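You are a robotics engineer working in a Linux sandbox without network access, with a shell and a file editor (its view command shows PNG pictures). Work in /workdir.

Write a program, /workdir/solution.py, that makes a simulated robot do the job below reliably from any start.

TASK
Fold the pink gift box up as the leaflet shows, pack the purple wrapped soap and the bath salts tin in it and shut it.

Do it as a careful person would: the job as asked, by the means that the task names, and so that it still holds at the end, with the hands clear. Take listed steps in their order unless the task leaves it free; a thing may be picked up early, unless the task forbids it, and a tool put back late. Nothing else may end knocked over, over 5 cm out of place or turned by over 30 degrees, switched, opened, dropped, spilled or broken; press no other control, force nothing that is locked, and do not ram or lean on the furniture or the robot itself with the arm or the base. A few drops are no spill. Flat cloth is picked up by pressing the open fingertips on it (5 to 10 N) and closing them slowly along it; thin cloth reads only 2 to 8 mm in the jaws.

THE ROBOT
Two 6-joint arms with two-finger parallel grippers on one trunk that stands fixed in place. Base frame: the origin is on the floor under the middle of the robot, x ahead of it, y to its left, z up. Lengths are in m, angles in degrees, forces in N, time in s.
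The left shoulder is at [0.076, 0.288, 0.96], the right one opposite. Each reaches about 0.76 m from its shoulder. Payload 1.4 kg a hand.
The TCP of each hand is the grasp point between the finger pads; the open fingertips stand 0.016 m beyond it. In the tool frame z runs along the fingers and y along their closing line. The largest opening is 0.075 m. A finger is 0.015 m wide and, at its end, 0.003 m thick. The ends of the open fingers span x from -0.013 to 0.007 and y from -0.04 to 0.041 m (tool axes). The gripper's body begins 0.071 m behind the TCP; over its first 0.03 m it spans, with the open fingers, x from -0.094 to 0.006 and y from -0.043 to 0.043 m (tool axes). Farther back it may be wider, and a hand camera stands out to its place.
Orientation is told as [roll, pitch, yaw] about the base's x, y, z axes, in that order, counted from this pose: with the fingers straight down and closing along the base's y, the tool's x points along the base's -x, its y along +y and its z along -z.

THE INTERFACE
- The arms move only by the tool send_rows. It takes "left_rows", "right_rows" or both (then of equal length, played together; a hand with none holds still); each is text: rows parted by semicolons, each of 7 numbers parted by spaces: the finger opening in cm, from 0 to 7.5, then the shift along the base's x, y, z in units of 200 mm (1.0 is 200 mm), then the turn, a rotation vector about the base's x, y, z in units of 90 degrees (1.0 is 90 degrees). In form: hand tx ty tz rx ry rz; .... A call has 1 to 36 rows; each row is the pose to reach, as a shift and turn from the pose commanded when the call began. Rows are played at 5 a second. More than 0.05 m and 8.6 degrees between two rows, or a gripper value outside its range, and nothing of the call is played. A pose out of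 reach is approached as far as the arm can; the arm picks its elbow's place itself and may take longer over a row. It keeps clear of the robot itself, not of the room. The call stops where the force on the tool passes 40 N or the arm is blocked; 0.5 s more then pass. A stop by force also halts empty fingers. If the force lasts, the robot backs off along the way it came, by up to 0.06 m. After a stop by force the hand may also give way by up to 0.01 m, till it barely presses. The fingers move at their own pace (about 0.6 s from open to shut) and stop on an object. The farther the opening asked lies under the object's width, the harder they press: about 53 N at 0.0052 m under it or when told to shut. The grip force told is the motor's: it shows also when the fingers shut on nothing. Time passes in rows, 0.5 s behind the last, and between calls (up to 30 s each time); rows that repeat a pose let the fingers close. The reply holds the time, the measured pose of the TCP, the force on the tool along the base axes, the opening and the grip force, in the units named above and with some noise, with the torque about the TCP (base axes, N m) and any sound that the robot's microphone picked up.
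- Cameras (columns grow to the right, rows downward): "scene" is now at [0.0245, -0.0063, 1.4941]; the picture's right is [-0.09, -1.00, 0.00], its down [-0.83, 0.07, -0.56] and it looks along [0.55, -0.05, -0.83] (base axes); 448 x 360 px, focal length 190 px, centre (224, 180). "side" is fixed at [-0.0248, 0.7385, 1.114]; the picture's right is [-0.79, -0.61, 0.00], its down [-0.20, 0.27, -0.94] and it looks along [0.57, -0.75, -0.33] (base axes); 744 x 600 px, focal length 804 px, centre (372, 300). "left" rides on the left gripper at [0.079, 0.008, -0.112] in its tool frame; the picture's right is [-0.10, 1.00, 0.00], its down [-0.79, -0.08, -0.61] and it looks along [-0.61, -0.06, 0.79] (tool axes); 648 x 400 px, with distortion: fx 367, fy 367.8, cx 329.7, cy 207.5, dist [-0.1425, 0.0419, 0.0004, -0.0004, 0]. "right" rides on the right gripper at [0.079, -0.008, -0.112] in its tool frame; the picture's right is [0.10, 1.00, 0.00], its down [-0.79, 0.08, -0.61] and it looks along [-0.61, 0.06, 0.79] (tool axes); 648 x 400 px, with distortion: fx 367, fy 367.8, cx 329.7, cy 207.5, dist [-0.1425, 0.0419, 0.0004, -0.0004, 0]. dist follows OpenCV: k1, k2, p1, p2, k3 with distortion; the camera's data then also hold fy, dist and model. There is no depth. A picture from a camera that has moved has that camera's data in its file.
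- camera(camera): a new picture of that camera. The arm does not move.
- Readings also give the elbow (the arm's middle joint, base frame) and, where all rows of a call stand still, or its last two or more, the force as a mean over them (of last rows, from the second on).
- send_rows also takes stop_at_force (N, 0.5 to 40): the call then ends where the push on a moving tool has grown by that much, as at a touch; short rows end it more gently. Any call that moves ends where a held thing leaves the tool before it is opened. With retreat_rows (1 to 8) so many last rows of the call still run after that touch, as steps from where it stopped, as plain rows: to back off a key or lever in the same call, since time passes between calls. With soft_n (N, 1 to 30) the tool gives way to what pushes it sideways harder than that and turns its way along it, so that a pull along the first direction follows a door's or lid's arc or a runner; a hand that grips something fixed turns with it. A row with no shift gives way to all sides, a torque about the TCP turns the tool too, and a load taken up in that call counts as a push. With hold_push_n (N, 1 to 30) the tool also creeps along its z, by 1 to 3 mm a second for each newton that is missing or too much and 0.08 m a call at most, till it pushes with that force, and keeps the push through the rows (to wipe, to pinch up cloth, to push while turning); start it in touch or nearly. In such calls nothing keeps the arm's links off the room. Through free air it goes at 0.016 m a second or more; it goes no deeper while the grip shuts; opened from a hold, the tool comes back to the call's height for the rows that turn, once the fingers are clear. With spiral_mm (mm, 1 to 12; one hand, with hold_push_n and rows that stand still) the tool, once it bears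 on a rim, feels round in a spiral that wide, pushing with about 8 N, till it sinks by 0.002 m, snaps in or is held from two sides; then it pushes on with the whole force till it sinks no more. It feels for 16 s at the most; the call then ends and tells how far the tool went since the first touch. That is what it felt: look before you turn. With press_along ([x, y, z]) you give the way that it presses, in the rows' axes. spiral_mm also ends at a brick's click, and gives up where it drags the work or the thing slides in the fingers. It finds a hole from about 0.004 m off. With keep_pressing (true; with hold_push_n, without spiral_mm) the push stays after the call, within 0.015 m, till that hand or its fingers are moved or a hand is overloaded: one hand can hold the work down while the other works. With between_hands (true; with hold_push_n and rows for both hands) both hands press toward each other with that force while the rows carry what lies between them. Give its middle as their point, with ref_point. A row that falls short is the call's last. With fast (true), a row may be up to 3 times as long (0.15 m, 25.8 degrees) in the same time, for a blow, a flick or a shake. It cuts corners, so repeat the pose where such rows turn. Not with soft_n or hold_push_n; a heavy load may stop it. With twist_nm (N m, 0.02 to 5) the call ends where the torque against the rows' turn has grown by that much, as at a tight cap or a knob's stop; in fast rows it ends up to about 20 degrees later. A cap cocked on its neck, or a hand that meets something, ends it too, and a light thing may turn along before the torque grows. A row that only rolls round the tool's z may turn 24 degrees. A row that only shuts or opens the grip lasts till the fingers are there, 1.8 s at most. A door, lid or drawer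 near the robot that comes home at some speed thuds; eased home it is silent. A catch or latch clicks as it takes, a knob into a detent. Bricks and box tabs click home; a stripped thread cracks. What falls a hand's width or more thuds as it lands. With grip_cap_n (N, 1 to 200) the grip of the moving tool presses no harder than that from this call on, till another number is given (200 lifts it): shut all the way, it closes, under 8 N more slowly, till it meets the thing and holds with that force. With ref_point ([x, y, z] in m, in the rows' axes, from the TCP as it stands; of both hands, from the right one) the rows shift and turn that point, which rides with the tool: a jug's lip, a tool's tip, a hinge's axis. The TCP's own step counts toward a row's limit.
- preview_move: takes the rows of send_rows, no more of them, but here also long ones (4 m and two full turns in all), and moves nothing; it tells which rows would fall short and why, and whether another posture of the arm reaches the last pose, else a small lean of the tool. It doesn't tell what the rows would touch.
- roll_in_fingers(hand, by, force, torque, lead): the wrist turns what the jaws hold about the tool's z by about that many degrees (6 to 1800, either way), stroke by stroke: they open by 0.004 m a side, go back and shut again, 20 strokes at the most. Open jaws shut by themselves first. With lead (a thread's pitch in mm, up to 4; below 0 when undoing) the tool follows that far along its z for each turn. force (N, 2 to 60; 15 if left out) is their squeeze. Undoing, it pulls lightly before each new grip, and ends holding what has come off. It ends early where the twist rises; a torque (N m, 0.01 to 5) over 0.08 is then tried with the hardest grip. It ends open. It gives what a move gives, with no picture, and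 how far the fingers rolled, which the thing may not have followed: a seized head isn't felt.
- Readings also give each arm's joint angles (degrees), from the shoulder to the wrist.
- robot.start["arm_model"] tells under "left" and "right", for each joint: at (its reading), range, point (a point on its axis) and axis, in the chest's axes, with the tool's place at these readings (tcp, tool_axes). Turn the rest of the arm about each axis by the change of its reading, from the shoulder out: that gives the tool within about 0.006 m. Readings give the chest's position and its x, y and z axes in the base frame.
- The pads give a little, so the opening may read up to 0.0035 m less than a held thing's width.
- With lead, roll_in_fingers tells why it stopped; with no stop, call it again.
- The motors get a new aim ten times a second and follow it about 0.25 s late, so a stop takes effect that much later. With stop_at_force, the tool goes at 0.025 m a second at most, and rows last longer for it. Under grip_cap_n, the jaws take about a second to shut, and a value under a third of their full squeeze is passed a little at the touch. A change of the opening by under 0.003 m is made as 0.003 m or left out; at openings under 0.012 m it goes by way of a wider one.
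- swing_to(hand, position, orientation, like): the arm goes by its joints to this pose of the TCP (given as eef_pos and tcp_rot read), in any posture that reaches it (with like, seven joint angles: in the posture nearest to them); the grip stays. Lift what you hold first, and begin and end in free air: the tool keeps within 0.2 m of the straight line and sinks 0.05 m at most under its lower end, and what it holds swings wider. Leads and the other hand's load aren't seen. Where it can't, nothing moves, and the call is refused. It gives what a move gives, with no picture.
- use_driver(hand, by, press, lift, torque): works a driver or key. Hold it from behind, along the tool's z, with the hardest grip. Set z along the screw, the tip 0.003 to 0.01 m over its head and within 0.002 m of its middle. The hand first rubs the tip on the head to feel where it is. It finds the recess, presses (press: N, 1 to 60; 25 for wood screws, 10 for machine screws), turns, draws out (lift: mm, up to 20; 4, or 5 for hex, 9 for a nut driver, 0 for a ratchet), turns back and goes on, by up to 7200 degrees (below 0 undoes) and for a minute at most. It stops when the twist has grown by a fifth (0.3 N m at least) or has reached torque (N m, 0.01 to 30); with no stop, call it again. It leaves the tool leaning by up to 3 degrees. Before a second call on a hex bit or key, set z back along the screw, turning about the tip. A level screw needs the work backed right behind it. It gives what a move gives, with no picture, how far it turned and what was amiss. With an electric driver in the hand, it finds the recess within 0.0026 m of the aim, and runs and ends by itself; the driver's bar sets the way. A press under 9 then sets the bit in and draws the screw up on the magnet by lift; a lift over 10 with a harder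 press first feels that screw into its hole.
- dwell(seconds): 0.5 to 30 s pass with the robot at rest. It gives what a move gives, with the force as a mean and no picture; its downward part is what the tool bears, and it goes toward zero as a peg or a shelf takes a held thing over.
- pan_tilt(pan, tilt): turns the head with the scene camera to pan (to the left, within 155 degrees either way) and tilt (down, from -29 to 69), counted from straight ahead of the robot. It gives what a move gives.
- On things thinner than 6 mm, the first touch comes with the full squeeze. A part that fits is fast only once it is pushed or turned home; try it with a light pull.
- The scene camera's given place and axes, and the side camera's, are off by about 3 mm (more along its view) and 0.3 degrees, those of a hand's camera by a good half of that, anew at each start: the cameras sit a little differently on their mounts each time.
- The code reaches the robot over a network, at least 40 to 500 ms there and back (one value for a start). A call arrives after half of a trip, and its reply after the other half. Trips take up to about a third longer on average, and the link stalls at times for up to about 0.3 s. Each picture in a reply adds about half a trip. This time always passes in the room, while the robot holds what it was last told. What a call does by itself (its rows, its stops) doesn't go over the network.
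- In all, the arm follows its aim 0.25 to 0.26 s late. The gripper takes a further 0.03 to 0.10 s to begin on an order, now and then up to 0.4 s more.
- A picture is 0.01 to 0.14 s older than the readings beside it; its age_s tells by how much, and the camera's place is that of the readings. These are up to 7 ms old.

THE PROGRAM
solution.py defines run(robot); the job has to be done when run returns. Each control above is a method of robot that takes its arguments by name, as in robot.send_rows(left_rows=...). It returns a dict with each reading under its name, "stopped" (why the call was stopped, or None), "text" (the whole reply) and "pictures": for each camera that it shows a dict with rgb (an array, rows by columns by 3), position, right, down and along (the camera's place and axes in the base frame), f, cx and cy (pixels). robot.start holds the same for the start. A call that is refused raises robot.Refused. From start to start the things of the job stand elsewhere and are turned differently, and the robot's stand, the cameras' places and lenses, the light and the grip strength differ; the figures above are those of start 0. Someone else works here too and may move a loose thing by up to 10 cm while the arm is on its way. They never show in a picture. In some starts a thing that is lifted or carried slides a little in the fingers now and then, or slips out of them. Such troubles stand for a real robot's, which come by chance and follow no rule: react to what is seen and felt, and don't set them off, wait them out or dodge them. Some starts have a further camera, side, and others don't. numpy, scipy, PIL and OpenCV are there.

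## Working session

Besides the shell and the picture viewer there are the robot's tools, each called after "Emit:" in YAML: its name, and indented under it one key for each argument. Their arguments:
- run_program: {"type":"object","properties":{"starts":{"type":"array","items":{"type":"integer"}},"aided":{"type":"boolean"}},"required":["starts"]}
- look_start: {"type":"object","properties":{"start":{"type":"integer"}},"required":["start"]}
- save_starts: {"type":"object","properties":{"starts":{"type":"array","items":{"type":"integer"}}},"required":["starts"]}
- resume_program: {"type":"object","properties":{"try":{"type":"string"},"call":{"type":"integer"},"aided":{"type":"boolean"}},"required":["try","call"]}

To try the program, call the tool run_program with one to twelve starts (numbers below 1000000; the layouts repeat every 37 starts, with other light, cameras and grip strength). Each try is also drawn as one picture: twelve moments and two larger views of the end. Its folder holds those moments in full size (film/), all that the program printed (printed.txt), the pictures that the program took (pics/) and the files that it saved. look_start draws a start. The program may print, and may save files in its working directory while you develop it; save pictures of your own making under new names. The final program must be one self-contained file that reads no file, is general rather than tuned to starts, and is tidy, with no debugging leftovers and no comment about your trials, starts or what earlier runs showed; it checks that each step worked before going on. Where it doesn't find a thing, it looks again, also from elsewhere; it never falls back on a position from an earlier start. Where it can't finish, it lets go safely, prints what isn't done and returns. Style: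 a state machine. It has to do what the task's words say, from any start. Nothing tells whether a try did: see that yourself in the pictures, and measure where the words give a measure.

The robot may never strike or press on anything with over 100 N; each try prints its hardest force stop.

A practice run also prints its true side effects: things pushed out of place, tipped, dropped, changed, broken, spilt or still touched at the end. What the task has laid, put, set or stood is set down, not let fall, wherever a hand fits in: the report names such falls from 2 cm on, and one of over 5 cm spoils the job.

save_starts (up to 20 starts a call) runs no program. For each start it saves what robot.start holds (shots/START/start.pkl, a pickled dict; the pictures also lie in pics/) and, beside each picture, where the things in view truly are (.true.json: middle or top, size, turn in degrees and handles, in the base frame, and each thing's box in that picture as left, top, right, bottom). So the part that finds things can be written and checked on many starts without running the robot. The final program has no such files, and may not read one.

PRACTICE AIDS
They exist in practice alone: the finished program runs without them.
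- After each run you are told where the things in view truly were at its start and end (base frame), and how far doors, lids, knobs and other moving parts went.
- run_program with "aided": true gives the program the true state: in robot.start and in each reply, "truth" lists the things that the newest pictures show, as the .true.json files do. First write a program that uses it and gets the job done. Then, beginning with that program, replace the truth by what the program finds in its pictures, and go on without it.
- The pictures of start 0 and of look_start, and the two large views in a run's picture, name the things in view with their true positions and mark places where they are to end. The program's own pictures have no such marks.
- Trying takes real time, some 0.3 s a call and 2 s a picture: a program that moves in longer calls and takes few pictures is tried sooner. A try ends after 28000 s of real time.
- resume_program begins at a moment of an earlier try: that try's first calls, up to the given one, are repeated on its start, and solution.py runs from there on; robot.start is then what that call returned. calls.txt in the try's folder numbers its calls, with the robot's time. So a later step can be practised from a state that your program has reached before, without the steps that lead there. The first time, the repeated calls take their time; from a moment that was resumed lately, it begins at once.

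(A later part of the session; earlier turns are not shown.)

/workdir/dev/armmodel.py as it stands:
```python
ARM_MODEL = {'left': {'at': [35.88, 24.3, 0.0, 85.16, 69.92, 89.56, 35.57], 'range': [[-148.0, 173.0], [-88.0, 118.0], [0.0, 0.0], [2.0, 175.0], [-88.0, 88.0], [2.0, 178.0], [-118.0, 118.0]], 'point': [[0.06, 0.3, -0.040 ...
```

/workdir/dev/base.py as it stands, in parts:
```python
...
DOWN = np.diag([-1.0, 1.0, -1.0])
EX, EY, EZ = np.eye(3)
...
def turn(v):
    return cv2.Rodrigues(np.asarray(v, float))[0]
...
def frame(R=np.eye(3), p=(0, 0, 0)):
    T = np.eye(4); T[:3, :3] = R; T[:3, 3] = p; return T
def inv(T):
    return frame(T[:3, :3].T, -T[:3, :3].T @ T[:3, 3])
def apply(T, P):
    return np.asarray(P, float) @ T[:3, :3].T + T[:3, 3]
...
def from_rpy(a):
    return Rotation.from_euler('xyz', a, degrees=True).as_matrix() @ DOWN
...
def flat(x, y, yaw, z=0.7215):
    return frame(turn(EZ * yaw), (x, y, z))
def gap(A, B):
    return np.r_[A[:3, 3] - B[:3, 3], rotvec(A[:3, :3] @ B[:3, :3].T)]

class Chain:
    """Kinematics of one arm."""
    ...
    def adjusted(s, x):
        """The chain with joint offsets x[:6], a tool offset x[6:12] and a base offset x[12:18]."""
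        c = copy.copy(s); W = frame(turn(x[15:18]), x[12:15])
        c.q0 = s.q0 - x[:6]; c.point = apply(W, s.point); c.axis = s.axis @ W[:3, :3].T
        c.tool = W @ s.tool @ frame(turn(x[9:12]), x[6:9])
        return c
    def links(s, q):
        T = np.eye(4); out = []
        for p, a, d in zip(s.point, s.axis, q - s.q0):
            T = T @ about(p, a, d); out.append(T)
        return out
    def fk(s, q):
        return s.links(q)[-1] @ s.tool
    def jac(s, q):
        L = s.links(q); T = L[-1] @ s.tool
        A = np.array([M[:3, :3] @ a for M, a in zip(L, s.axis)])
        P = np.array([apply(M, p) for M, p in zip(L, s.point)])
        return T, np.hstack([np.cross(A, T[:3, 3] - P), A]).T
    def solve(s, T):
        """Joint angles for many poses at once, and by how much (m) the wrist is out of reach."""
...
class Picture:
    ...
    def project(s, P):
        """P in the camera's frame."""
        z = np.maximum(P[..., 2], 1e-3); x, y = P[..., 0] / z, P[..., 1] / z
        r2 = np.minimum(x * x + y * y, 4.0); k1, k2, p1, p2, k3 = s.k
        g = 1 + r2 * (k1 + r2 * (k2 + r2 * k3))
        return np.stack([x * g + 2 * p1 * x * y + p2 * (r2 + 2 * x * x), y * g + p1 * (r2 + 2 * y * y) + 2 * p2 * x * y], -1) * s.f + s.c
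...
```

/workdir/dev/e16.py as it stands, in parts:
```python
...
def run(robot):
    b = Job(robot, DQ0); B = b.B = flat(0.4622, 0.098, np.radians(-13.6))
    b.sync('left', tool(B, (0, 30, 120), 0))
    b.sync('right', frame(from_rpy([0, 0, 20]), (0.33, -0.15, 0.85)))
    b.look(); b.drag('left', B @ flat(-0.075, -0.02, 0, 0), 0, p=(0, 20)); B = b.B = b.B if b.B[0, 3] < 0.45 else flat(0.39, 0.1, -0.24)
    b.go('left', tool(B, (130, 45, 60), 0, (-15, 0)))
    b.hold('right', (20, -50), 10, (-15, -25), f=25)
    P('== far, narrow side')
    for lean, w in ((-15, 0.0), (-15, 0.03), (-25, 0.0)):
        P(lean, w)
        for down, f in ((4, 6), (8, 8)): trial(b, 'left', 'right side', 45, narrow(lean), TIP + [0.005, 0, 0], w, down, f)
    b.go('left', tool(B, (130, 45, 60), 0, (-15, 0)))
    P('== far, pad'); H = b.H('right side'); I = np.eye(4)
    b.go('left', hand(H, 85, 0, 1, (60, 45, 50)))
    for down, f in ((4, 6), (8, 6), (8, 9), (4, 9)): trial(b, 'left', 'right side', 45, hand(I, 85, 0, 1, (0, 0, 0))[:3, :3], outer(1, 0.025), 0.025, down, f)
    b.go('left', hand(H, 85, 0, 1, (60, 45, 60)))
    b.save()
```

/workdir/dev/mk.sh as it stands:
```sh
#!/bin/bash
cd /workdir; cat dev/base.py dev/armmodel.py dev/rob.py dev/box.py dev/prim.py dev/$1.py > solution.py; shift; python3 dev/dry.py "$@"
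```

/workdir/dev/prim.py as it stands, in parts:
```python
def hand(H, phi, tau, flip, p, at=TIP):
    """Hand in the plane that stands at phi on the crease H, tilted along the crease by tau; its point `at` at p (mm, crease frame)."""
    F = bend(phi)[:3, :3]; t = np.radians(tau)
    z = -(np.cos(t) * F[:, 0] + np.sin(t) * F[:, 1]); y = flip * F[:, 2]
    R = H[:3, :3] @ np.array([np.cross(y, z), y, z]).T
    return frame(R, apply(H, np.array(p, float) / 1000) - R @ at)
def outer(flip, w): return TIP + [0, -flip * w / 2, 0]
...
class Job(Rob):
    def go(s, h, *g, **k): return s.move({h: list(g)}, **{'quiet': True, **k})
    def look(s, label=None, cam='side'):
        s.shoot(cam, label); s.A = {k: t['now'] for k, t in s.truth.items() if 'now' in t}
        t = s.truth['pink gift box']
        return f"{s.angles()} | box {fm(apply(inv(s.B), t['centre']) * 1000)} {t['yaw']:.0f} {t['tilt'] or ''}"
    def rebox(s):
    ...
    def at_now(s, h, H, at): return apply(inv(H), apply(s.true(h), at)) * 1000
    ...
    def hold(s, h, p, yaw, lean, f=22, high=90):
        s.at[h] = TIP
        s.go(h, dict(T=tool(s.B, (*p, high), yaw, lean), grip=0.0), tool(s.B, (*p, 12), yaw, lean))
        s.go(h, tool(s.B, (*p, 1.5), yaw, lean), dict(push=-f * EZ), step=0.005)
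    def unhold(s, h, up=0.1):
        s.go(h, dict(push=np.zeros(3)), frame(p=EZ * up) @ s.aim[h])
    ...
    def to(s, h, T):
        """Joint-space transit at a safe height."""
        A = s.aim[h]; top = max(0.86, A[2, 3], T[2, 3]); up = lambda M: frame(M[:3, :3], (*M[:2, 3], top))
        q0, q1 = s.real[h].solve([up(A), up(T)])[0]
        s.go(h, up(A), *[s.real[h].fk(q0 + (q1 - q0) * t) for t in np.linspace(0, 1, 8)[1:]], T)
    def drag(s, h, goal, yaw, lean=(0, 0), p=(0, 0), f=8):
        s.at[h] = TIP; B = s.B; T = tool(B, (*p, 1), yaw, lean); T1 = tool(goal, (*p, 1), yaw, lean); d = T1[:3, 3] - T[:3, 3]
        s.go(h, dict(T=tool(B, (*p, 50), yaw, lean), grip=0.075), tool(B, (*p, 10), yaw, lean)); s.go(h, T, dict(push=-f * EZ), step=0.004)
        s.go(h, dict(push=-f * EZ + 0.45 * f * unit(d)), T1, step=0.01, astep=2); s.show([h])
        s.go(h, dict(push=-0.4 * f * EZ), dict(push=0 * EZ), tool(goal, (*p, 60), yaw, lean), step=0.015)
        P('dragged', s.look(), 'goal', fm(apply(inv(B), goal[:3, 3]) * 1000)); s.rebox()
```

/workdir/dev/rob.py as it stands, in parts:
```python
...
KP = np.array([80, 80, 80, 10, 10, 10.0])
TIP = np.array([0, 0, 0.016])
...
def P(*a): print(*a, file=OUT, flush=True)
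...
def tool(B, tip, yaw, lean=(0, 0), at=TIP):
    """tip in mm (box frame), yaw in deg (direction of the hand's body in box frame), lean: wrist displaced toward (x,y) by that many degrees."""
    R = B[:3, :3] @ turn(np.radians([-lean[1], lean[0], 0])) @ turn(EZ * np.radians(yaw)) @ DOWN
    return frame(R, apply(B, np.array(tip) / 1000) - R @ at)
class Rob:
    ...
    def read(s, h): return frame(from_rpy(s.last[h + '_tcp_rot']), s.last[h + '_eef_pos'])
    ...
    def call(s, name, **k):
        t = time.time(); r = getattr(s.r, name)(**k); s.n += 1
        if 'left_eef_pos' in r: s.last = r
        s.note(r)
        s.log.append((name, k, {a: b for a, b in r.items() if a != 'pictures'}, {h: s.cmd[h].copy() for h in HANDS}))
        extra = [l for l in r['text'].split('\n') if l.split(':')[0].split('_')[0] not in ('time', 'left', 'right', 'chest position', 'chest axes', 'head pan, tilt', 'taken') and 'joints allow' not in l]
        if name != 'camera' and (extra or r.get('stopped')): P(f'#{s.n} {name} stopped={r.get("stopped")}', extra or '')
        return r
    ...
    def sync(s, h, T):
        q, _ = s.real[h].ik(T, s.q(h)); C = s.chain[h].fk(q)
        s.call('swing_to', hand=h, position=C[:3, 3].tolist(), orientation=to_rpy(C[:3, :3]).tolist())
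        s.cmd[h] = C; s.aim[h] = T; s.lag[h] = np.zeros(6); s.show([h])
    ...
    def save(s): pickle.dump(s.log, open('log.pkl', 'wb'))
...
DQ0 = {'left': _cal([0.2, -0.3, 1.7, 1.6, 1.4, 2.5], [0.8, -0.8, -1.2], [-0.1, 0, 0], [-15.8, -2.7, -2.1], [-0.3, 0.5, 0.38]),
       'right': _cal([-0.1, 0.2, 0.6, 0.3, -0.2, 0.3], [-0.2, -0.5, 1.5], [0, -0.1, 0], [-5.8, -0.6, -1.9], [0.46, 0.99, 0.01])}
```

Emit:
run_program:
  starts: [0]
  aided: true

```text
start 0: the program crashed; ended at 75 s after 52 calls; force stops 0; side effects: wj gift is still touched; picture: runs/026_start0/film.png
truly, at the start (base frame, m): pink gift box middle [0.462, 0.098, 0.721], turned -14.0 degrees; purple wrapped soap middle [0.556, -0.25, 0.734], turned -80.0 degrees; pink gift box inside top [0.463, 0.1, 0.723], turned -14.0 degrees; bath salts tin middle [0.47, -0.258, 0.734], turned -84.0 degrees; pink gift box left side middle [0.358, 0.124, 0.721], turned to -0.0 degrees (shut 90.0, open 0.0); pink gift box left front ear middle [0.335, 0.029, 0.721], turned to -0.0 degrees (shut 90.0, open 0.0); pink gift box front wall middle [0.439, 0.004, 0.721], turned to -0.0 degrees (shut 90.0, open 0.0); pink gift box left back ear middle [0.381, 0.218, 0.721], turned to 0.0 degrees (shut 90.0, open 0.0); pink gift box wall top middle [0.432, -0.024, 0.721], turned to -0.0 degrees (shut 90.0, open 0.0); pink gift box inner wall middle [0.426, -0.052, 0.721], turned to -0.0 degrees (shut 90.0, open 0.0); pink gift box back wall middle [0.485, 0.193, 0.721], turned to -0.0 degrees (shut 90.0, open 0.0); pink gift box right side middle [0.566, 0.073, 0.721], turned to -0.0 degrees (shut 90.0, open 0.0); pink gift box right front ear middle [0.543, -0.021, 0.721], turned to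 -0.0 degrees (shut 90.0, open 0.0); pink gift box left lid wing middle [0.414, 0.308, 0.721], turned to 0.0 degrees (shut 90.0, open 0.0); pink gift box lid middle [0.507, 0.282, 0.721], turned to 0.0 degrees (shut 90.0, open 0.0); pink gift box right back ear middle [0.589, 0.167, 0.721], turned to 0.0 degrees (shut 90.0, open 0.0)
truly, at the end (base frame, m): pink gift box middle [0.358, 0.088, 0.722], turned 11.0 degrees; purple wrapped soap middle [0.556, -0.25, 0.734], turned -80.0 degrees; pink gift box inside top [0.358, 0.09, 0.723], turned 11.0 degrees; bath salts tin middle [0.47, -0.258, 0.734], turned -84.0 degrees; pink gift box front wall middle [0.377, -0.007, 0.722], turned to 0.0 degrees (shut 90.0, open 0.0); pink gift box wall top middle [0.383, -0.035, 0.722], turned to -0.0 degrees (shut 90.0, open 0.0); pink gift box right front ear middle [0.482, 0.014, 0.722], turned to 0.0 degrees (shut 90.0, open 0.0); pink gift box right side middle [0.463, 0.109, 0.722], turned to 0.0 degrees (shut 90.0, open 0.0); pink gift box inner wall middle [0.388, -0.063, 0.722], turned to 0.0 degrees (shut 90.0, open 0.0); pink gift box right back ear middle [0.444, 0.204, 0.722], turned to 0.0 degrees (shut 90.0, open 0.0); pink gift box left front ear middle [0.272, -0.028, 0.721], turned to -0.0 degrees (shut 90.0, open 0.0); pink gift box left side middle [0.253, 0.067, 0.722], turned to 0.0 degrees (shut 90.0, open 0.0); pink gift box back wall middle [0.339, 0.184, 0.721], turned to -0.0 degrees (shut 90.0, open 0.0); pink gift box left back ear middle [0.234, 0.162, 0.722], turned to 0.0 degrees (shut 90.0, open 0.0); pink gift box right lid wing middle [0.415, 0.296, 0.722], turned to 0.0 degrees (shut 90.0, open 0.0); gift box leaflet middle [0.763, 0.05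, 0.853], turned -88.0 degrees
truly, parts that move: pink gift box left side turns from 90 (shut) to 0 (open) degrees: -0 at the start, -0 to -0 on the way, 0 at the end; pink gift box left front ear turns from 90 (shut) to 0 (open) degrees: -0 at the start, -0 to -0 on the way, -0 at the end; pink gift box front wall turns from 90 (shut) to 0 (open) degrees: -0 at the start, -0 to -0 on the way, 0 at the end; pink gift box left back ear turns from 90 (shut) to 0 (open) degrees: 0 at the start, 0 to 0 on the way, 0 at the end; pink gift box wall top turns from 90 (shut) to 0 (open) degrees: -0 at the start, -0 to -0 on the way, -0 at the end; pink gift box inner wall turns from 90 (shut) to 0 (open) degrees: -0 at the start, -0 to -0 on the way, 0 at the end; pink gift box back wall turns from 90 (shut) to 0 (open) degrees: -0 at the start, -0 to -0 on the way, -0 at the end; pink gift box right side turns from 90 (shut) to 0 (open) degrees: -0 at the start, -0 to -0 on the way, 0 at the end
Traceback (most recent call last):
  File "solution.py", line 377, in run
    for down, f in ((4, 6), (8, 6), (8, 9), (4, 9)): trial(b, 'left', 'right side', 45, hand(I, 85, 0, 1, (0, 0, 0))[:3, :3], outer(1, 0.025), 0.025, down, f)
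                                                     ~~~~~^^^^^^^^^^^^^^^^^^^^^^^^^^^^^^^^^^^^^^^^^^^^^^^^^^^^^^^^^^^^^^^^^^^^^^^^^^^^^^^^^^^^^^^^^^^^^^^^^^^^
  File "solution.py", line 354, in trial
    b.go(h, dict(T=t(r + gap_ + 1, 12), grip=w)); b.go(h, t(r + gap_, -1), dict(push=F(0, -down)), step=0.004); p0 = now()
    ~~~~^^^^^^^^^^^^^^^^^^^^^^^^^^^^^^^^^^^^^^^^
  File "solution.py", line 256, in go
    def go(s, h, *g, **k): return s.move({h: list(g)}, **{'quiet': True, **k})
                                  ~~~~~~^^^^^^^^^^^^^^^^^^^^^^^^^^^^^^^^^^^^^^
  File "solution.py", line 207, in move
    r = s.call('send_rows', **args, **k)
  File "solution.py", line 148, in call
    t = time.time(); r = getattr(s.r, name)(**k); s.n += 1
                         ~~~~~~~~~~~~~~~~~~^^^^^
Refused: row 1 steps farther than a row can; nothing moved
```

```bash
cd /workdir; d=$(ls -d runs/* | tail -1); echo $d; cut -c1-150 $d/out.txt
```

```text
runs/026_start0
#1 |l -3,29,121 e -3,-1,1 F -5,0,0 w75 |  | 0,0,-1 -14 
#2 |r -66,-271,113 e 4,1,0 F 1,0,1 w75 |  | 0,0,-1 -14 
#6 |l -75,0,1 e 0,0,0 F 6,0,7 w75 |  | -51,-13,-1 -14 
dragged  | box -51,-13,0 -14  goal -75,-20,0
box [  0.4094   0.0974 -14.4341] 
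#13 send_rows stopped=stopped in row 12 (right hand): the arm was blocked (hand on something outside); the commanded pose is now the measured one ['st
== far, narrow side
-15 0.0
#14 send_rows stopped=None ['stops so far: 1']
#15 send_rows stopped=None ['stops so far: 1']
#16 send_rows stopped=None ['stops so far: 1']
#17 send_rows stopped=None ['stops so far: 1']
#19 send_rows stopped=None ['stops so far: 1']
  d4 f6 [55.3 -0.2] [42.3 -0.5] [2.3 3.6] eng 3.6  | box -19,-5,-1 -5 
#20 send_rows stopped=None ['stops so far: 1']
#21 send_rows stopped=None ['stops so far: 1']
#22 send_rows stopped=None ['stops so far: 1']
#23 send_rows stopped=None ['stops so far: 1']
#25 send_rows stopped=None ['stops so far: 1']
  d8 f8 [54.7 -1.2] [40.9 -2.1] [-8.5  0.6] eng 0.6  | box -44,-19,0 8 
-15 0.03
#26 send_rows stopped=None ['stops so far: 1']
#27 send_rows stopped=None ['stops so far: 1']
#28 send_rows stopped=None ['stops so far: 1']
#29 send_rows stopped=None ['stops so far: 1']
#31 send_rows stopped=None ['stops so far: 1']
  d4 f6 [56.2 -0.2] [37.7 -0.8] [1.  1.8] eng 1.8  | box -44,-19,-1 9 
#32 send_rows stopped=None ['stops so far: 1']
#33 send_rows stopped=None ['stops so far: 1']
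#34 send_rows stopped=None ['stops so far: 1']
#35 send_rows stopped=None ['stops so far: 1']
#37 send_rows stopped=None ['stops so far: 1']
  d8 f8 [55.3 -1.4] [35.1 -1.8] [-6.1  1.7] eng 1.7  | box -47,-22,-1 11 
-25 0.0
#38 send_rows stopped=None ['stops so far: 1']
#39 send_rows stopped=None ['stops so far: 1']
#40 send_rows stopped=None ['stops so far: 1']
#41 send_rows stopped=None ['stops so far: 1']
#43 send_rows stopped=None ['stops so far: 1']
  d4 f6 [54.9 -0.4] [44.9 -1.1] [16.   0.8] eng 0.8  | box -47,-22,-1 11 
#44 send_rows stopped=None ['stops so far: 1']
#45 send_rows stopped=None ['stops so far: 1']
#46 send_rows stopped=stopped in row 5 (left hand): the arm was blocked (hand on something outside); the commanded pose is now the measured one ['stop
#47 send_rows stopped=None ['stops so far: 2']
#49 send_rows stopped=None ['stops so far: 2']
  d8 f8 [53.8 -1.4] [50.7  2.2] [13.9 -0.7] eng -0.7  | box -47,-22,0 11 
#50 send_rows stopped=None ['stops so far: 2']
== far, pad
UNREACHABLE left 0.0011775977788473309 [17.7895 81.0681 15.5861 81.2653 91.2583 69.0571]
UNREACHABLE left 0.005204002975954649 [17.4353 82.1899 13.6254 83.3357 90.6025 74.3123]
UNREACHABLE left 0.031631806522636176 [17.0877 81.8933 14.4963 83.8878 89.8456 79.5639]
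UNREACHABLE left 0.046853131890941216 [16.7498 82.276  13.9795 85.0842 88.9937 84.8074]
UNREACHABLE left 0.034207821954506584 [16.4233 80.8203 17.3333 84.1579 88.0508 90.0479]
#51 send_rows stopped=None ['stops so far: 2']
UNREACHABLE left 0.031117755063787424 [16.4729 93.8071  2.     88.     88.0485 90.0804]
UNREACHABLE left 0.2488104726401286 [ 16.5194 118.       2.      88.      88.0347  90.0264]
```

```bash
cd /workdir; grep -n "blocked" runs/026_start0/out.txt | cut -c1-300; sed -n 13,14p runs/026_start0/calls.txt | cut -c1-200; cat > /tmp/t.py <<'EOF'
for f in ('base','armmodel','rob','box','prim'): exec(open(f'/workdir/dev/{f}.py').read())
def off(h,T,F,at=TIP):
    c=Chain(ARM_MODEL[h],np.array([0,0,.96])).adjusted(DQ0[h]); q=c.solve([T])[0][0]; T,J=c.jac(q)
    dq=J.T@np.r_[F,np.cross(T[:3,:3]@at,F)]/KP; g=gap(c.fk(q+dq),T); print((g[:3]*1000).round(),np.linalg.norm(g[:3]*1000).round(),np.degrees(np.linalg.norm(g[3:])).round(1),np.degrees(dq).round(1))
B=flat(0.4094,0.0974,np.radians(-14.4))
off('right',tool(B,(20,-50,1.5),10,(-15,-25)),-25*EZ)
off('right',tool(B,(20,-50,1.5),10,(-15,-25)),-22*EZ)
off('right',tool(flat(0.405,0.11,np.radians(-15)),(40,-45,1.5),30,(10,-30)),-22*EZ)
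B0=flat(0.4622,0.098,np.radians(-13.6))
off('right',tool(B0,(40,-45,1.5),20,(0,-30)),-22*EZ)
off('left',tool(B,(132,45,1.5),0,(-25,0)),B[:3,:3]@[-9,0,-8])
off('left',tool(B,(132,45,1.5),0,(-15,0)),B[:3,:3]@[-9,0,-8])
off('left',tool(B0,(-132,45,1.5),-90,(-8,0)),B[:3,:3]@[10,0,-6])
EOF
cd /tmp; python3 t.py; grep -h "blocked" /workdir/runs/*/out.txt | cut -c1-120 | head; grep -l blocked /workdir/runs/*/out.txt
```

```text
6:#13 send_rows stopped=stopped in row 12 (right hand): the arm was blocked (hand on something outside); the commanded pose is now the measured one ['stops so far: 1', 'stopped in row 12 (right hand): the arm was blocked (hand on something outside); the commanded pose is now the measured one']
43:#46 send_rows stopped=stopped in row 5 (left hand): the arm was blocked (hand on something outside); the commanded pose is now the measured one ['stops so far: 2', 'stopped in row 5 (left hand): the arm was blocked (hand on something outside); the commanded pose is now the measured one']
13 20.4 s send_rows
14 22.0 s send_rows
[-94. -99. -86.] 161.0 27.7 [ 0.2  8.4  4.9 13.9  4.7 -2.3]
[-82. -86. -79.] 143.0 24.4 [ 0.1  7.4  4.4 12.2  4.2 -2. ]
[-43. -67. -88.] 119.0 18.4 [ 0.2  7.6  3.9  3.5 11.8 -2.8]
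[-65. -71. -98.] 137.0 21.0 [ 0.2  8.2  4.4  6.5 10.  -2.6]
[-108.   37.  -50.] 124.0 24.3 [ 0.5  4.3  4.1 15.8 -1.4 -0.1]
[-96.  32. -39.] 108.0 22.3 [ 0.5  4.3  3.7 14.2 -1.3 -0.1]
[ 65. -37.  23.] 78.0 16.0 [ -0.4  -0.4  -2.5 -13.    1.6  -2.3]
#13 send_rows stopped=stopped in row 12 (right hand): the arm was blocked (hand on something outside); the commanded pos
#46 send_rows stopped=stopped in row 5 (left hand): the arm was blocked (hand on something outside); the commanded pose 
/workdir/runs/026_start0/out.txt
```

```bash
cd /workdir; python3 - <<'EOF'
s=open('/workdir/dev/rob.py').read()
s=s.replace("and 'joints allow' not in l]","and 'joints allow' not in l and 'stops so far' not in l and not l.startswith('stopped')]")
s=s.replace("stopped={r.get(\"stopped\")}'","stopped={str(r.get(\"stopped\"))[:70]}'")
open('/workdir/dev/rob.py','w').write(s)
s=open('/workdir/dev/e16.py').read()
s=s.replace("B @ flat(-0.075, -0.02, 0, 0), 0, p=(0, 20))","B @ flat(-0.105, -0.02, 0, 0), 0, p=(15, 20))").replace("(-15, -25), f=25","(0, -20), f=20")
s=s.replace("b.hold('right', (20, -50), 10,","b.hold('right', (-10, -25), 10,").replace("'right side', 45","'right side', 25").replace("(60, 45, 50)","(60, 25, 40)").replace("(-25, 0.0)","(0, 0.0)")
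open('/workdir/dev/e16.py','w').write(s)
EOF
dev/mk.sh e16
```

```text
== far, narrow side
UNREACHABLE left 0.015379690592308823 [23.0399 79.7345 28.0334 69.4653 88.1172  7.3815]
UNREACHABLE left 0.015114535831376362 [23.0467 80.3304 27.5325 69.3836 88.1172  7.3877]
UNREACHABLE left 0.014731111372354113 [23.0534 80.6806 27.5325 69.0362 88.1172  7.3943]
UNREACHABLE left 0.014366886379540499 [23.0602 81.0312 27.5325 68.6882 88.1172  7.4009]
UNREACHABLE left 0.014021891053397066 [23.0669 81.3823 27.5325 68.3396 88.1172  7.4076]
UNREACHABLE left 0.014021891053396528 [23.0669 81.3823 27.5325 68.3396 88.1172  7.4076]
UNREACHABLE left 0.014021891053396615 [23.0669 81.3823 27.5325 68.3396 88.1172  7.4076]
UNREACHABLE left 0.01210072261600321 [23.103  81.3335 27.6217 68.3123 88.1169  7.4431]
UNREACHABLE left 0.012797476298129393 [23.1395 93.275   3.181  80.8935 88.1167  7.4758]
UNREACHABLE left 0.07621061407809172 [23.1769 84.1251 20.7393 72.4716 88.1183  7.5141]
UNREACHABLE left 0.007337549939662446 [23.1749 78.8802 32.5633 65.5817 88.1163  7.5258]
UNREACHABLE left 0.010731117582177438 [23.1761 91.9321  5.918  79.5084 88.1164  7.512 ]
UNREACHABLE left 0.03323931957962908 [23.176  83.1044 23.7696 70.4571 88.1164  7.5134]
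UNREACHABLE left 0.010780134178775928 [23.1668 95.3438  2.     83.058  88.1165  7.5044]
UNREACHABLE left 0.011594948065281828 [23.1577 94.8887  2.     82.5901 88.1166  7.495 ]
UNREACHABLE left 0.011630931486575104 [23.1577 94.3945  2.     82.9317 88.1166  7.4948]
UNREACHABLE left 0.011637352725660563 [23.1631 91.3992  5.2854 80.6727 88.1165  7.499 ]
UNREACHABLE left 0.007502871461062957 [23.1723 77.5071 32.7779 66.7048 88.1159  7.5248]
UNREACHABLE left 0.01119078447220333 [23.1737 90.4494  6.3721 80.5392 88.1164  7.5095]
UNREACHABLE left 0.013804579879274876 [23.0503 77.3336 32.8055 66.778  88.1166  7.4059]
UNREACHABLE left 0.019901136929981723 [22.931  77.1734 32.8055 66.8201 88.1173  7.2916]
UNREACHABLE left 0.01448248604988191 [23.039  77.618  32.3059 67.0694 88.1168  7.3912]
UNREACHABLE left 0.014183153391527073 [23.046  78.2184 31.8081 67.0318 88.117   7.3953]
UNREACHABLE left 0.013810966486327542 [23.0528 78.5693 31.8081 66.6856 88.117   7.4019]
UNREACHABLE left 0.013457557547531543 [23.0595 78.9207 31.8081 66.3386 88.1171  7.4084]
UNREACHABLE left 0.013122944674545141 [23.0663 79.2725 31.8081 65.9909 88.1171  7.415 ]
UNREACHABLE left 0.01312294467454455 [23.0663 79.2725 31.8081 65.9909 88.1171  7.415 ]
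UNREACHABLE left 0.013122944674544376 [23.0663 79.2725 31.8081 65.9909 88.1171  7.415 ]
UNREACHABLE left 0.013122944674544331 [23.0663 79.2725 31.8081 65.9909 88.1171  7.415 ]
UNREACHABLE left 0.011207976125860573 [23.1021 78.9353 32.4737 65.6089 88.1168  7.4532]
UNREACHABLE left 0.012233379927666176 [23.1395 93.8517  2.     81.4891 88.1167  7.4762]
UNREACHABLE left 0.014117478411553676 [23.1762 88.251  13.4521 75.6755 88.1164  7.5112]
UNREACHABLE left 0.007912922624924356 [23.1757 80.7245 28.8393 67.6974 88.1164  7.5162]
UNREACHABLE left 0.009805643566633776 [23.1761 93.4187  2.8779 81.0485 88.1164  7.5126]
UNREACHABLE left 0.0763710164041567 [23.1769 84.1369 20.711  72.4882 88.1184  7.5142]
UNREACHABLE left 0.007337682127338643 [23.1749 78.881  32.5617 65.5827 88.1163  7.5258]
UNREACHABLE left 0.008791182532417823 [23.1698 81.7427 26.7686 68.7925 88.1164  7.5083]
UNREACHABLE left 0.04559902584603622 [23.1646 82.6962 24.4278 70.203  88.1183  7.5022]
UNREACHABLE left 0.07818859813226262 [23.1589 83.1123 22.7675 71.4486 88.1193  7.4966]
UNREACHABLE left 0.0776635917123221 [23.1587 82.617  22.922  71.7891 88.1189  7.4964]
UNREACHABLE left 0.009342170207958567 [23.1629 81.1586 26.2399 69.9116 88.1164  7.5011]
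UNREACHABLE left 0.010267632449294876 [23.1735 94.3448  2.     84.5883 88.1163  7.5114]
UNREACHABLE left 0.014328356379217373 [23.1738 87.0383 13.3539 76.9863 88.1164  7.5088]
UNREACHABLE left 0.012339926994488142 [23.0917 79.1241 29.3154 68.7832 88.1168  7.4338]
UNREACHABLE left 0.0165835221045392 [23.0113 79.0206 29.3154 68.8483 88.1173  7.3551]
UNREACHABLE left 0.020836328511731454 [22.9322 78.9186 29.3154 68.9102 88.1178  7.2777]
== far, pad
rows 314
```

Emit:
run_program:
  starts: [0]
  aided: true

```text
start 0: the program ran to its end; ended at 105 s after 76 calls; force stops 0; side effects: wj gift is still touched; picture: runs/027_start0/film.png
truly, at the start (base frame, m): pink gift box middle [0.462, 0.098, 0.721], turned -14.0 degrees; purple wrapped soap middle [0.556, -0.25, 0.734], turned -80.0 degrees; pink gift box inside top [0.463, 0.1, 0.723], turned -14.0 degrees; bath salts tin middle [0.47, -0.258, 0.734], turned -84.0 degrees; pink gift box left side middle [0.358, 0.124, 0.721], turned to -0.0 degrees (shut 90.0, open 0.0); pink gift box left front ear middle [0.335, 0.029, 0.721], turned to -0.0 degrees (shut 90.0, open 0.0); pink gift box front wall middle [0.439, 0.004, 0.721], turned to -0.0 degrees (shut 90.0, open 0.0); pink gift box left back ear middle [0.381, 0.218, 0.721], turned to 0.0 degrees (shut 90.0, open 0.0); pink gift box wall top middle [0.432, -0.024, 0.721], turned to -0.0 degrees (shut 90.0, open 0.0); pink gift box inner wall middle [0.426, -0.052, 0.721], turned to -0.0 degrees (shut 90.0, open 0.0); pink gift box back wall middle [0.485, 0.193, 0.721], turned to -0.0 degrees (shut 90.0, open 0.0); pink gift box right side middle [0.566, 0.073, 0.721], turned to -0.0 degrees (shut 90.0, open 0.0); pink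 gift box right front ear middle [0.543, -0.021, 0.721], turned to -0.0 degrees (shut 90.0, open 0.0); pink gift box left lid wing middle [0.414, 0.308, 0.721], turned to 0.0 degrees (shut 90.0, open 0.0); pink gift box lid middle [0.507, 0.282, 0.721], turned to 0.0 degrees (shut 90.0, open 0.0); pink gift box right back ear middle [0.589, 0.167, 0.721], turned to 0.0 degrees (shut 90.0, open 0.0)
truly, at the end (base frame, m): pink gift box middle [0.402, 0.084, 0.721], turned -11.0 degrees; purple wrapped soap middle [0.556, -0.25, 0.734], turned -80.0 degrees; pink gift box inside top [0.403, 0.085, 0.723], turned -11.0 degrees; bath salts tin middle [0.47, -0.258, 0.734], turned -84.0 degrees; pink gift box front wall middle [0.383, -0.012, 0.722], turned to 0.0 degrees (shut 90.0, open 0.0); pink gift box right back ear middle [0.526, 0.158, 0.722], turned to 0.1 degrees (shut 90.0, open 0.0); pink gift box right side middle [0.507, 0.063, 0.721], turned to -0.0 degrees (shut 90.0, open 0.0); pink gift box wall top middle [0.378, -0.04, 0.722], turned to -0.0 degrees (shut 90.0, open 0.0); pink gift box left side middle [0.297, 0.105, 0.722], turned to 0.1 degrees (shut 90.0, open 0.0); pink gift box left front ear middle [0.278, 0.009, 0.722], turned to 0.0 degrees (shut 90.0, open 0.0); pink gift box inner wall middle [0.372, -0.068, 0.722], turned to -0.0 degrees (shut 90.0, open 0.0); pink gift box back wall middle [0.421, 0.179, 0.722], turned to 0.0 degrees (shut 90.0, open 0.0); pink gift box right front ear middle [0.488, -0.033, 0.722], turned to 0.1 degrees (shut 90.0, open 0.0); pink gift box right lid wing middle [0.534, 0.253, 0.722], turned to 0.0 degrees (shut 90.0, open 0.0); pink gift box left back ear middle [0.316, 0.199, 0.722], turned to 0.0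 degrees (shut 90.0, open 0.0); pink gift box lid middle [0.439, 0.269, 0.721], turned to -0.0 degrees (shut 90.0, open 0.0)
truly, parts that move: pink gift box left side turns from 90 (shut) to 0 (open) degrees: -0 at the start, -0 to 0.1 on the way, 0.1 at the end; pink gift box left front ear turns from 90 (shut) to 0 (open) degrees: -0 at the start, -0 to -0 on the way, 0 at the end; pink gift box front wall turns from 90 (shut) to 0 (open) degrees: -0 at the start, -0 to 0.1 on the way, 0 at the end; pink gift box left back ear turns from 90 (shut) to 0 (open) degrees: 0 at the start, 0 to 0 on the way, 0 at the end; pink gift box wall top turns from 90 (shut) to 0 (open) degrees: -0 at the start, -0 to -0 on the way, -0 at the end; pink gift box inner wall turns from 90 (shut) to 0 (open) degrees: -0 at the start, -0 to -0 on the way, -0 at the end; pink gift box back wall turns from 90 (shut) to 0 (open) degrees: -0 at the start, -0 to -0 on the way, 0 at the end; pink gift box right side turns from 90 (shut) to 0 (open) degrees: -0 at the start, -0 to 6.3 on the way, -0 at the end
```

```bash
cd /workdir; d=$(ls -d runs/* | tail -1); echo $d; cut -c1-150 $d/out.txt | head -50
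```

```text
runs/027_start0
#1 |l -3,29,121 e -3,-1,1 F -5,0,0 w75 |  | 0,0,-1 -14 
#2 |r -67,-272,112 e 3,0,-1 F 2,1,0 w75 |  | 0,0,-1 -14 
#6 |l -90,0,1 e 0,0,0 F 7,-1,6 w75 |  | -71,-13,-1 -15 
dragged  | box -71,-13,0 -15  goal -105,-20,0
box [  0.39     0.1015 -14.5828] 
== far, narrow side
-15 0.0
  d4 f6 [54.7 -1.2] [51.2 -1.1] [50.2  5.6] eng -0.0 rs=6 | box -1,0,-1 -14 
  d8 f8 [55.1 -2.1] [49.1 -2.2] [42.3  3.6] eng 0.4 rs=4 | box -7,0,-1 -12 
-15 0.03
  d4 f6 [55.2 -0.9] [45.1 -1.1] [43.4  4.2] eng -0.5 rs=5 | box -7,0,-1 -12 
  d8 f8 [54.7 -1.9] [45.  -2.4] [42.4  3.5] eng -0.2 rs=4 | box -7,0,-1 -12 
0 0.0
UNREACHABLE left 0.015673510940192887 [23.1667 79.8764 27.7452 69.6164 88.116   6.676 ]
UNREACHABLE left 0.014858849427129592 [23.173  79.4095 29.404  68.3835 88.116   6.684 ]
UNREACHABLE left 0.014477752094767713 [23.1795 79.7597 29.404  68.0365 88.116   6.6903]
UNREACHABLE left 0.01411574506859328 [23.1859 80.1104 29.404  67.6888 88.116   6.6966]
UNREACHABLE left 0.01377285534102918 [23.1924 80.4616 29.404  67.3405 88.116   6.7029]
UNREACHABLE left 0.013772855341028848 [23.1924 80.4616 29.404  67.3405 88.116   6.7029]
UNREACHABLE left 0.013772855341028943 [23.1924 80.4616 29.404  67.3405 88.116   6.7029]
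UNREACHABLE left 0.010827609828217026 [23.2426 80.1493 30.0233 67.0373 88.1156  6.753 ]
UNREACHABLE left 0.0102684145341619 [23.2939 93.1655  3.3957 80.7875 88.1153  6.7983]
UNREACHABLE left 0.07731068615440245 [23.2949 83.9645 21.0402 72.3306 88.1176  6.8002]
UNREACHABLE left 0.007544492648787763 [23.2928 78.8629 32.5968 65.5598 88.1152  6.8113]
UNREACHABLE left 0.011178920402068186 [23.2939 91.7798  6.2292 79.3513 88.1153  6.7979]
UNREACHABLE left 0.011344669284099574 [23.2854 93.1957  3.3336 80.8205 88.1154  6.7898]
UNREACHABLE left 0.010151904312837894 [23.2768 82.4577 25.3134 69.5491 88.1154  6.7826]
UNREACHABLE left 0.06613335566615515 [23.2774 82.0527 24.4128 70.8592 88.1174  6.7833]
UNREACHABLE left 0.011268969891435998 [23.2813 93.1363  2.     82.4637 88.1153  6.786 ]
UNREACHABLE left 0.014529874130166284 [23.2912 87.177  13.0707 77.1307 88.1153  6.7944]
UNREACHABLE left 0.008158655662462948 [23.2907 79.1204 29.5348 68.5844 88.1151  6.7999]
UNREACHABLE left 0.018097109016363935 [23.1777 91.4989  3.907  81.9067 88.1161  6.6837]
UNREACHABLE left 0.0245516165566171 [23.067  91.347   3.907  82.0054 88.1168  6.5752]
  d4 f6 [28.8  1.9] [40.9 13.1] [-13.2   2.1] eng 2.1  | box -8,-1,-1 -12 
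UNREACHABLE left 0.016588126702536385 [23.1669 81.2644 24.9183 71.0977 88.1161  6.6744]
UNREACHABLE left 0.015591628245618213 [23.1732 80.7634 26.6512 69.8461 88.1161  6.6815]
UNREACHABLE left 0.015206851430633203 [23.1797 81.1134 26.6512 69.4988 88.116   6.6878]
UNREACHABLE left 0.014841291167161489 [23.1861 81.4638 26.6512 69.1509 88.116   6.6942]
UNREACHABLE left 0.014494978963191008 [23.1925 81.8148 26.6512 68.8024 88.116   6.7005]
UNREACHABLE left 0.014494978963190885 [23.1925 81.8148 26.6512 68.8024 88.116   6.7005]
UNREACHABLE left 0.014494978963191 [23.1925 81.8148 26.6512 68.8024 88.116   6.7005]
UNREACHABLE left 0.014494978963191003 [23.1925 81.8148 26.6512 68.8024 88.116   6.7005]
UNREACHABLE left 0.011515246436767887 [23.2429 81.6039 27.0649 68.6142 88.1157  6.7502]
UNREACHABLE left 0.010311908386412216 [23.2938 95.6973  2.     83.4359 88.1153  6.7997]
UNREACHABLE left 0.01431295741967703 [23.294  88.4017 13.1433 75.8335 88.1153  6.7972]
UNREACHABLE left 0.008055959794850177 [23.2936 80.5726 29.1476 67.5316 88.1153  6.8022]
UNREACHABLE left 0.010264957425655263 [23.2939 93.1735  3.3795 80.7956 88.1153  6.7983]
UNREACHABLE left 0.014414209055167996 [23.2883 88.933  12.0581 76.3854 88.1153  6.7916]
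UNREACHABLE left 0.012434588111050247 [23.2826 91.5462  6.7117 79.105  88.1154  6.7864]
UNREACHABLE left 0.00992757565717427 [23.2768 82.1439 25.9535 69.2142 88.1154  6.7829]
```

```bash
cd /workdir; grep -v "UNREACH\|^#" runs/027_start0/out.txt | tail -7; grep -c "other arm" runs/027_start0/out.txt
```

```text
  d4 f6 [28.8  1.9] [40.9 13.1] [-13.2   2.1] eng 2.1  | box -8,-1,-1 -12 
  d8 f8 [33.9  0.8] [44.7  6.6] [16.4 13.7] eng 13.7  | box -8,-1,-1 -12 
== far, pad
  d4 f6 [25.7  1.5] [23.1  2. ] [22.9  1.6] eng 1.6  | box 16,-15,-1 -11 
  d8 f6 [36.7 -1.3] [35.8 -0.5] [35.8 -0.6] eng -0.6  | box 16,-14,-1 -11 
  d8 f9 [36.3 -3.8] [29.2 -4.9] [29.1 -4.7] eng -4.7  | box 16,-14,-1 -11 
  d4 f9 [29.3 -4.5] [29.5 -4.8] [33.8  2.2] eng 2.2  | box 16,-14,-1 -11 
9
```

```bash
cd /workdir; cat > dev/e17.py <<'EOF'
def trial(b, h, name, y, Rh, at, w, down, f, fp, gap_=5):
    H = b.H(name); r = 51.2; F = lambda x, z: H[:3, :3] @ [x, 0, z]; b.at[h] = at
    R = H[:3, :3] @ Rh; t = lambda x, z: frame(R, apply(H, np.array([x, y, z]) / 1000) - R @ at); now = lambda: b.at_now(h, H, at)[[0, 2]].round(1)
    b.to(h, t(r + gap_ + 1, 50))
    b.go(h, dict(T=t(r + gap_ + 1, 12), grip=w)); b.go(h, t(r + gap_, -1), dict(push=F(0, -down)), step=0.004); p0 = now()
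    b.go(h, t(r - 1, -1), dict(push=F(-f - 1, -down)), step=0.003); P(f'  d{down} f{f}', p0, now())
    for lo, hi in ((0, 12), (15, 26), (30, 42)):
        b.go(h, *[dict(T=t(r * np.cos(a), -1 + r * np.sin(a)), push=F(-f * np.cos(a) - fp * np.sin(a), -f * np.sin(a) + fp * np.cos(a) * min(1, a / 0.14))) for a in np.radians(np.linspace(lo, hi, 4))], step=0.006)
        p2 = now(); s = b.look(); e = p2[1] - 51.2 * np.sin(np.radians(b.A[name])); P('    ', hi, p2, f'eng {e:.1f}', s)
        if e > 4: break
    b.go(h, dict(T=t(r + 12, 40), push=F(0, 0)), step=0.008); P('    free', b.look())
def narrow(lean, sx=1):
    return turn(EY * np.radians(lean)) @ turn(EZ * (0 if sx > 0 else np.pi)) @ DOWN
def run(robot):
    b = Job(robot, DQ0); B = b.B = flat(0.4622, 0.098, np.radians(-13.6))
    b.sync('left', tool(B, (-100, 50, 120), 0))
    b.sync('right', frame(from_rpy([0, 0, 20]), (0.33, -0.15, 0.85)))
    b.look(); I = np.eye(4)
    b.hold('right', (30, -45), 30, (0, -20), f=20)
    P('== near'); trial(b, 'left', 'left side', -45, hand(I, 85, 0, 1, (0, 0, 0))[:3, :3], outer(1, 0.025), 0.025, 5, 6, 2.0)
    b.unhold('right'); b.go('right', frame(from_rpy([0, 0, 20]), (0.33, -0.2, 0.85))); b.rebox(); b.to('left', tool(B, (15, 20, 60), 0))
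    b.drag('left', B @ flat(-0.105, -0.02, 0, 0), 0, p=(15, 20)); B = b.B = b.B if b.B[0, 3] < 0.45 else flat(0.39, 0.1, -0.24)
    b.go('left', tool(B, (130, 45, 60), 0, (-15, 0)))
    b.hold('right', (-10, -35), 10, (0, -20), f=20)
    P('== far'); trial(b, 'left', 'right side', 25, narrow(-12), TIP + [0.005, 0, 0], 0.0, 5, 6, 2.0)
    b.unhold('right')
    b.save()
EOF
dev/mk.sh e17
```

```text
== near
== far
rows 226
```

Emit:
run_program:
  starts: [0]
  aided: true

```text
start 0: the program ran to its end; ended at 73 s after 43 calls; force stops 0; side effects: none; picture: runs/028_start0/film.png
truly, at the start (base frame, m): pink gift box middle [0.462, 0.098, 0.721], turned -14.0 degrees; purple wrapped soap middle [0.556, -0.25, 0.734], turned -80.0 degrees; pink gift box inside top [0.463, 0.1, 0.723], turned -14.0 degrees; bath salts tin middle [0.47, -0.258, 0.734], turned -84.0 degrees; pink gift box left side middle [0.358, 0.124, 0.721], turned to -0.0 degrees (shut 90.0, open 0.0); pink gift box left front ear middle [0.335, 0.029, 0.721], turned to -0.0 degrees (shut 90.0, open 0.0); pink gift box front wall middle [0.439, 0.004, 0.721], turned to -0.0 degrees (shut 90.0, open 0.0); pink gift box left back ear middle [0.381, 0.218, 0.721], turned to 0.0 degrees (shut 90.0, open 0.0); pink gift box wall top middle [0.432, -0.024, 0.721], turned to -0.0 degrees (shut 90.0, open 0.0); pink gift box inner wall middle [0.426, -0.052, 0.721], turned to -0.0 degrees (shut 90.0, open 0.0); pink gift box back wall middle [0.485, 0.193, 0.721], turned to -0.0 degrees (shut 90.0, open 0.0); pink gift box right side middle [0.566, 0.073, 0.721], turned to -0.0 degrees (shut 90.0, open 0.0); pink gift box right front ear middle [0.543, -0.021, 0.721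], turned to -0.0 degrees (shut 90.0, open 0.0); pink gift box left lid wing middle [0.414, 0.308, 0.721], turned to 0.0 degrees (shut 90.0, open 0.0); pink gift box lid middle [0.507, 0.282, 0.721], turned to 0.0 degrees (shut 90.0, open 0.0); pink gift box right back ear middle [0.589, 0.167, 0.721], turned to 0.0 degrees (shut 90.0, open 0.0)
truly, at the end (base frame, m): pink gift box middle [0.384, 0.107, 0.722], turned -11.0 degrees; purple wrapped soap middle [0.556, -0.25, 0.734], turned -80.0 degrees; pink gift box inside top [0.384, 0.109, 0.723], turned -11.0 degrees; bath salts tin middle [0.47, -0.258, 0.734], turned -84.0 degrees; pink gift box right side middle [0.489, 0.087, 0.722], turned to 0.0 degrees (shut 90.0, open 0.0); pink gift box right back ear middle [0.507, 0.183, 0.722], turned to 0.0 degrees (shut 90.0, open 0.0); pink gift box front wall middle [0.365, 0.012, 0.722], turned to 0.0 degrees (shut 90.0, open 0.0); pink gift box right front ear middle [0.471, -0.008, 0.722], turned to 0.0 degrees (shut 90.0, open 0.0); pink gift box wall top middle [0.36, -0.017, 0.722], turned to -0.0 degrees (shut 90.0, open 0.0); pink gift box left side middle [0.278, 0.127, 0.722], turned to 0.0 degrees (shut 90.0, open 0.0); pink gift box inner wall middle [0.355, -0.045, 0.722], turned to -0.0 degrees (shut 90.0, open 0.0); pink gift box left front ear middle [0.26, 0.031, 0.722], turned to 0.0 degrees (shut 90.0, open 0.0); pink gift box back wall middle [0.402, 0.203, 0.722], turned to 0.0 degrees (shut 90.0, open 0.0); pink gift box right lid wing middle [0.514, 0.279, 0.722], turned to 0.0 degrees (shut 90.0, open 0.0); pink gift box left back ear middle [0.296, 0.222, 0.722], turned to 0.0 degrees (shut 90.0, open 0.0); gift box leaflet middle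 [0.763, 0.05, 0.853], turned -88.0 degrees
truly, parts that move: pink gift box left side turns from 90 (shut) to 0 (open) degrees: -0 at the start, -0 to 9 on the way, 0 at the end; pink gift box left front ear turns from 90 (shut) to 0 (open) degrees: -0 at the start, -0 to -0 on the way, 0 at the end; pink gift box front wall turns from 90 (shut) to 0 (open) degrees: -0 at the start, -0 to -0 on the way, 0 at the end; pink gift box left back ear turns from 90 (shut) to 0 (open) degrees: 0 at the start, 0 to 0 on the way, 0 at the end; pink gift box wall top turns from 90 (shut) to 0 (open) degrees: -0 at the start, -0 to -0 on the way, -0 at the end; pink gift box inner wall turns from 90 (shut) to 0 (open) degrees: -0 at the start, -0 to -0 on the way, -0 at the end; pink gift box back wall turns from 90 (shut) to 0 (open) degrees: -0 at the start, -0 to -0 on the way, 0 at the end; pink gift box right side turns from 90 (shut) to 0 (open) degrees: -0 at the start, -0 to 11.9 on the way, 0 at the end
```

```bash
cd /workdir; d=$(ls -d runs/* | tail -1); echo $d; cut -c1-150 $d/out.txt | head -50
```

```text
runs/028_start0
#1 |l -96,49,125 e 4,-1,5 F 1,-1,2 w75 |  | 0,0,-1 -14 
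#2 |r -67,-272,112 e 3,0,0 F 1,1,0 w75 |  | 0,0,-1 -14 
== near
  d5 f6 [59.1 -1.2] [49.4  0. ]
     12 [47.6  9.5] eng 1.5 ls=9 | box 1,1,-1 -14 
     26 [-9.1 37.1] eng 37.1  | box 1,1,-1 -14 
    free  | box 1,1,-1 -14 
box [  0.4632   0.0988 -14.1265] 
#23 |l -91,-3,1 e 0,-1,0 F 7,0,6 w75 |  | -72,-12,-1 -14 
dragged  | box -72,-12,0 -14  goal -106,-22,0
box [  0.3902   0.1048 -14.1265] 
== far
  d5 f6 [55.4 -1.5] [51.1 -1.4]
     12 [47.8  6.7] eng 0.5 rs=7 | box -2,1,-1 -13 
     26 [41.5 12.1] eng 1.5 rs=12 | box -7,1,-1 -11 
     42 [-17.9  15.3] eng 15.3  | box -7,1,-1 -11 
    free  | box -7,1,-1 -11 
```

```bash
cd /workdir; cat > /tmp/t.py <<'EOF'
for f in ('base','armmodel','rob','box','prim'): exec(open(f'/workdir/dev/{f}.py').read())
import sys
out=[]
for run,k,h in (('022',2,'right'),('022',4,'right'),('022',8,'right'),('023',2,'left'),('023',4,'left'),('022',2,'left')):
    log=pickle.load(open(f'/workdir/runs/{run}_start0/log.pkl','rb'))
    import glob
    ref=cv2.imread(glob.glob(f'/workdir/runs/{run}_start0/my_{k:03d}_*')[0])[...,::-1].astype(int)
    pics=[r for n,a,r,c in log if n=='camera' and a['camera']=='side']
    r=min(pics,key=lambda r:np.abs(r['pic']['rgb'][40:]-ref[40:]).mean()); p=Picture(r['pic']); st=r['state']
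    ch=Chain(ARM_MODEL[h],np.array([0,0,.96])); T=frame(from_rpy(st[h+'_tcp_rot']),st[h+'_eef_pos']); q=ch.solve([T])[0][0]; real=ch.adjusted(DQ0[h]); T=real.fk(q)
    im=((p.rgb[...,::-1]/255.)**0.55*255).astype(np.uint8); z=2; im=cv2.resize(im,None,fx=z,fy=z,interpolation=cv2.INTER_CUBIC)
    pr=lambda P:(p.project(apply(inv(p.pose),P))+.5)*z
    def box(lo,hi,col):
        c=np.array([[(lo,hi)[i>>j&1][j] for j in range(3)] for i in range(8)])/1000; u=pr(apply(T,c)).astype(int)
        for i in range(8):
            for j in range(3):
                if not i>>j&1: cv2.line(im,tuple(u[i]),tuple(u[i|1<<j]),col,1)
    box((-94,-43,-101),(6,43,-71),(0,255,0)); box((66,-15,-128),(94,15,-100),(0,255,255)); box((-74,-30,-195),(-14,30,-101),(255,255,0))
    L=real.links(q); J=pr(np.array([apply(M,x) for M,x in zip(L,real.point)])).astype(int)
    for u in J: cv2.circle(im,tuple(u),4,(0,0,255),-1)
    c=pr(apply(T,[-.03,0,-.11])).astype(int); im=cv2.copyMakeBorder(im,400,400,400,400,0); out.append(im[c[1]+70:c[1]+730,c[0]+120:c[0]+680])
cv2.imwrite('/workdir/view/a.png',np.vstack([np.hstack(out[:3]),np.hstack(out[3:])]))
EOF
cd /tmp; python3 t.py
```

```text
(no output)
```

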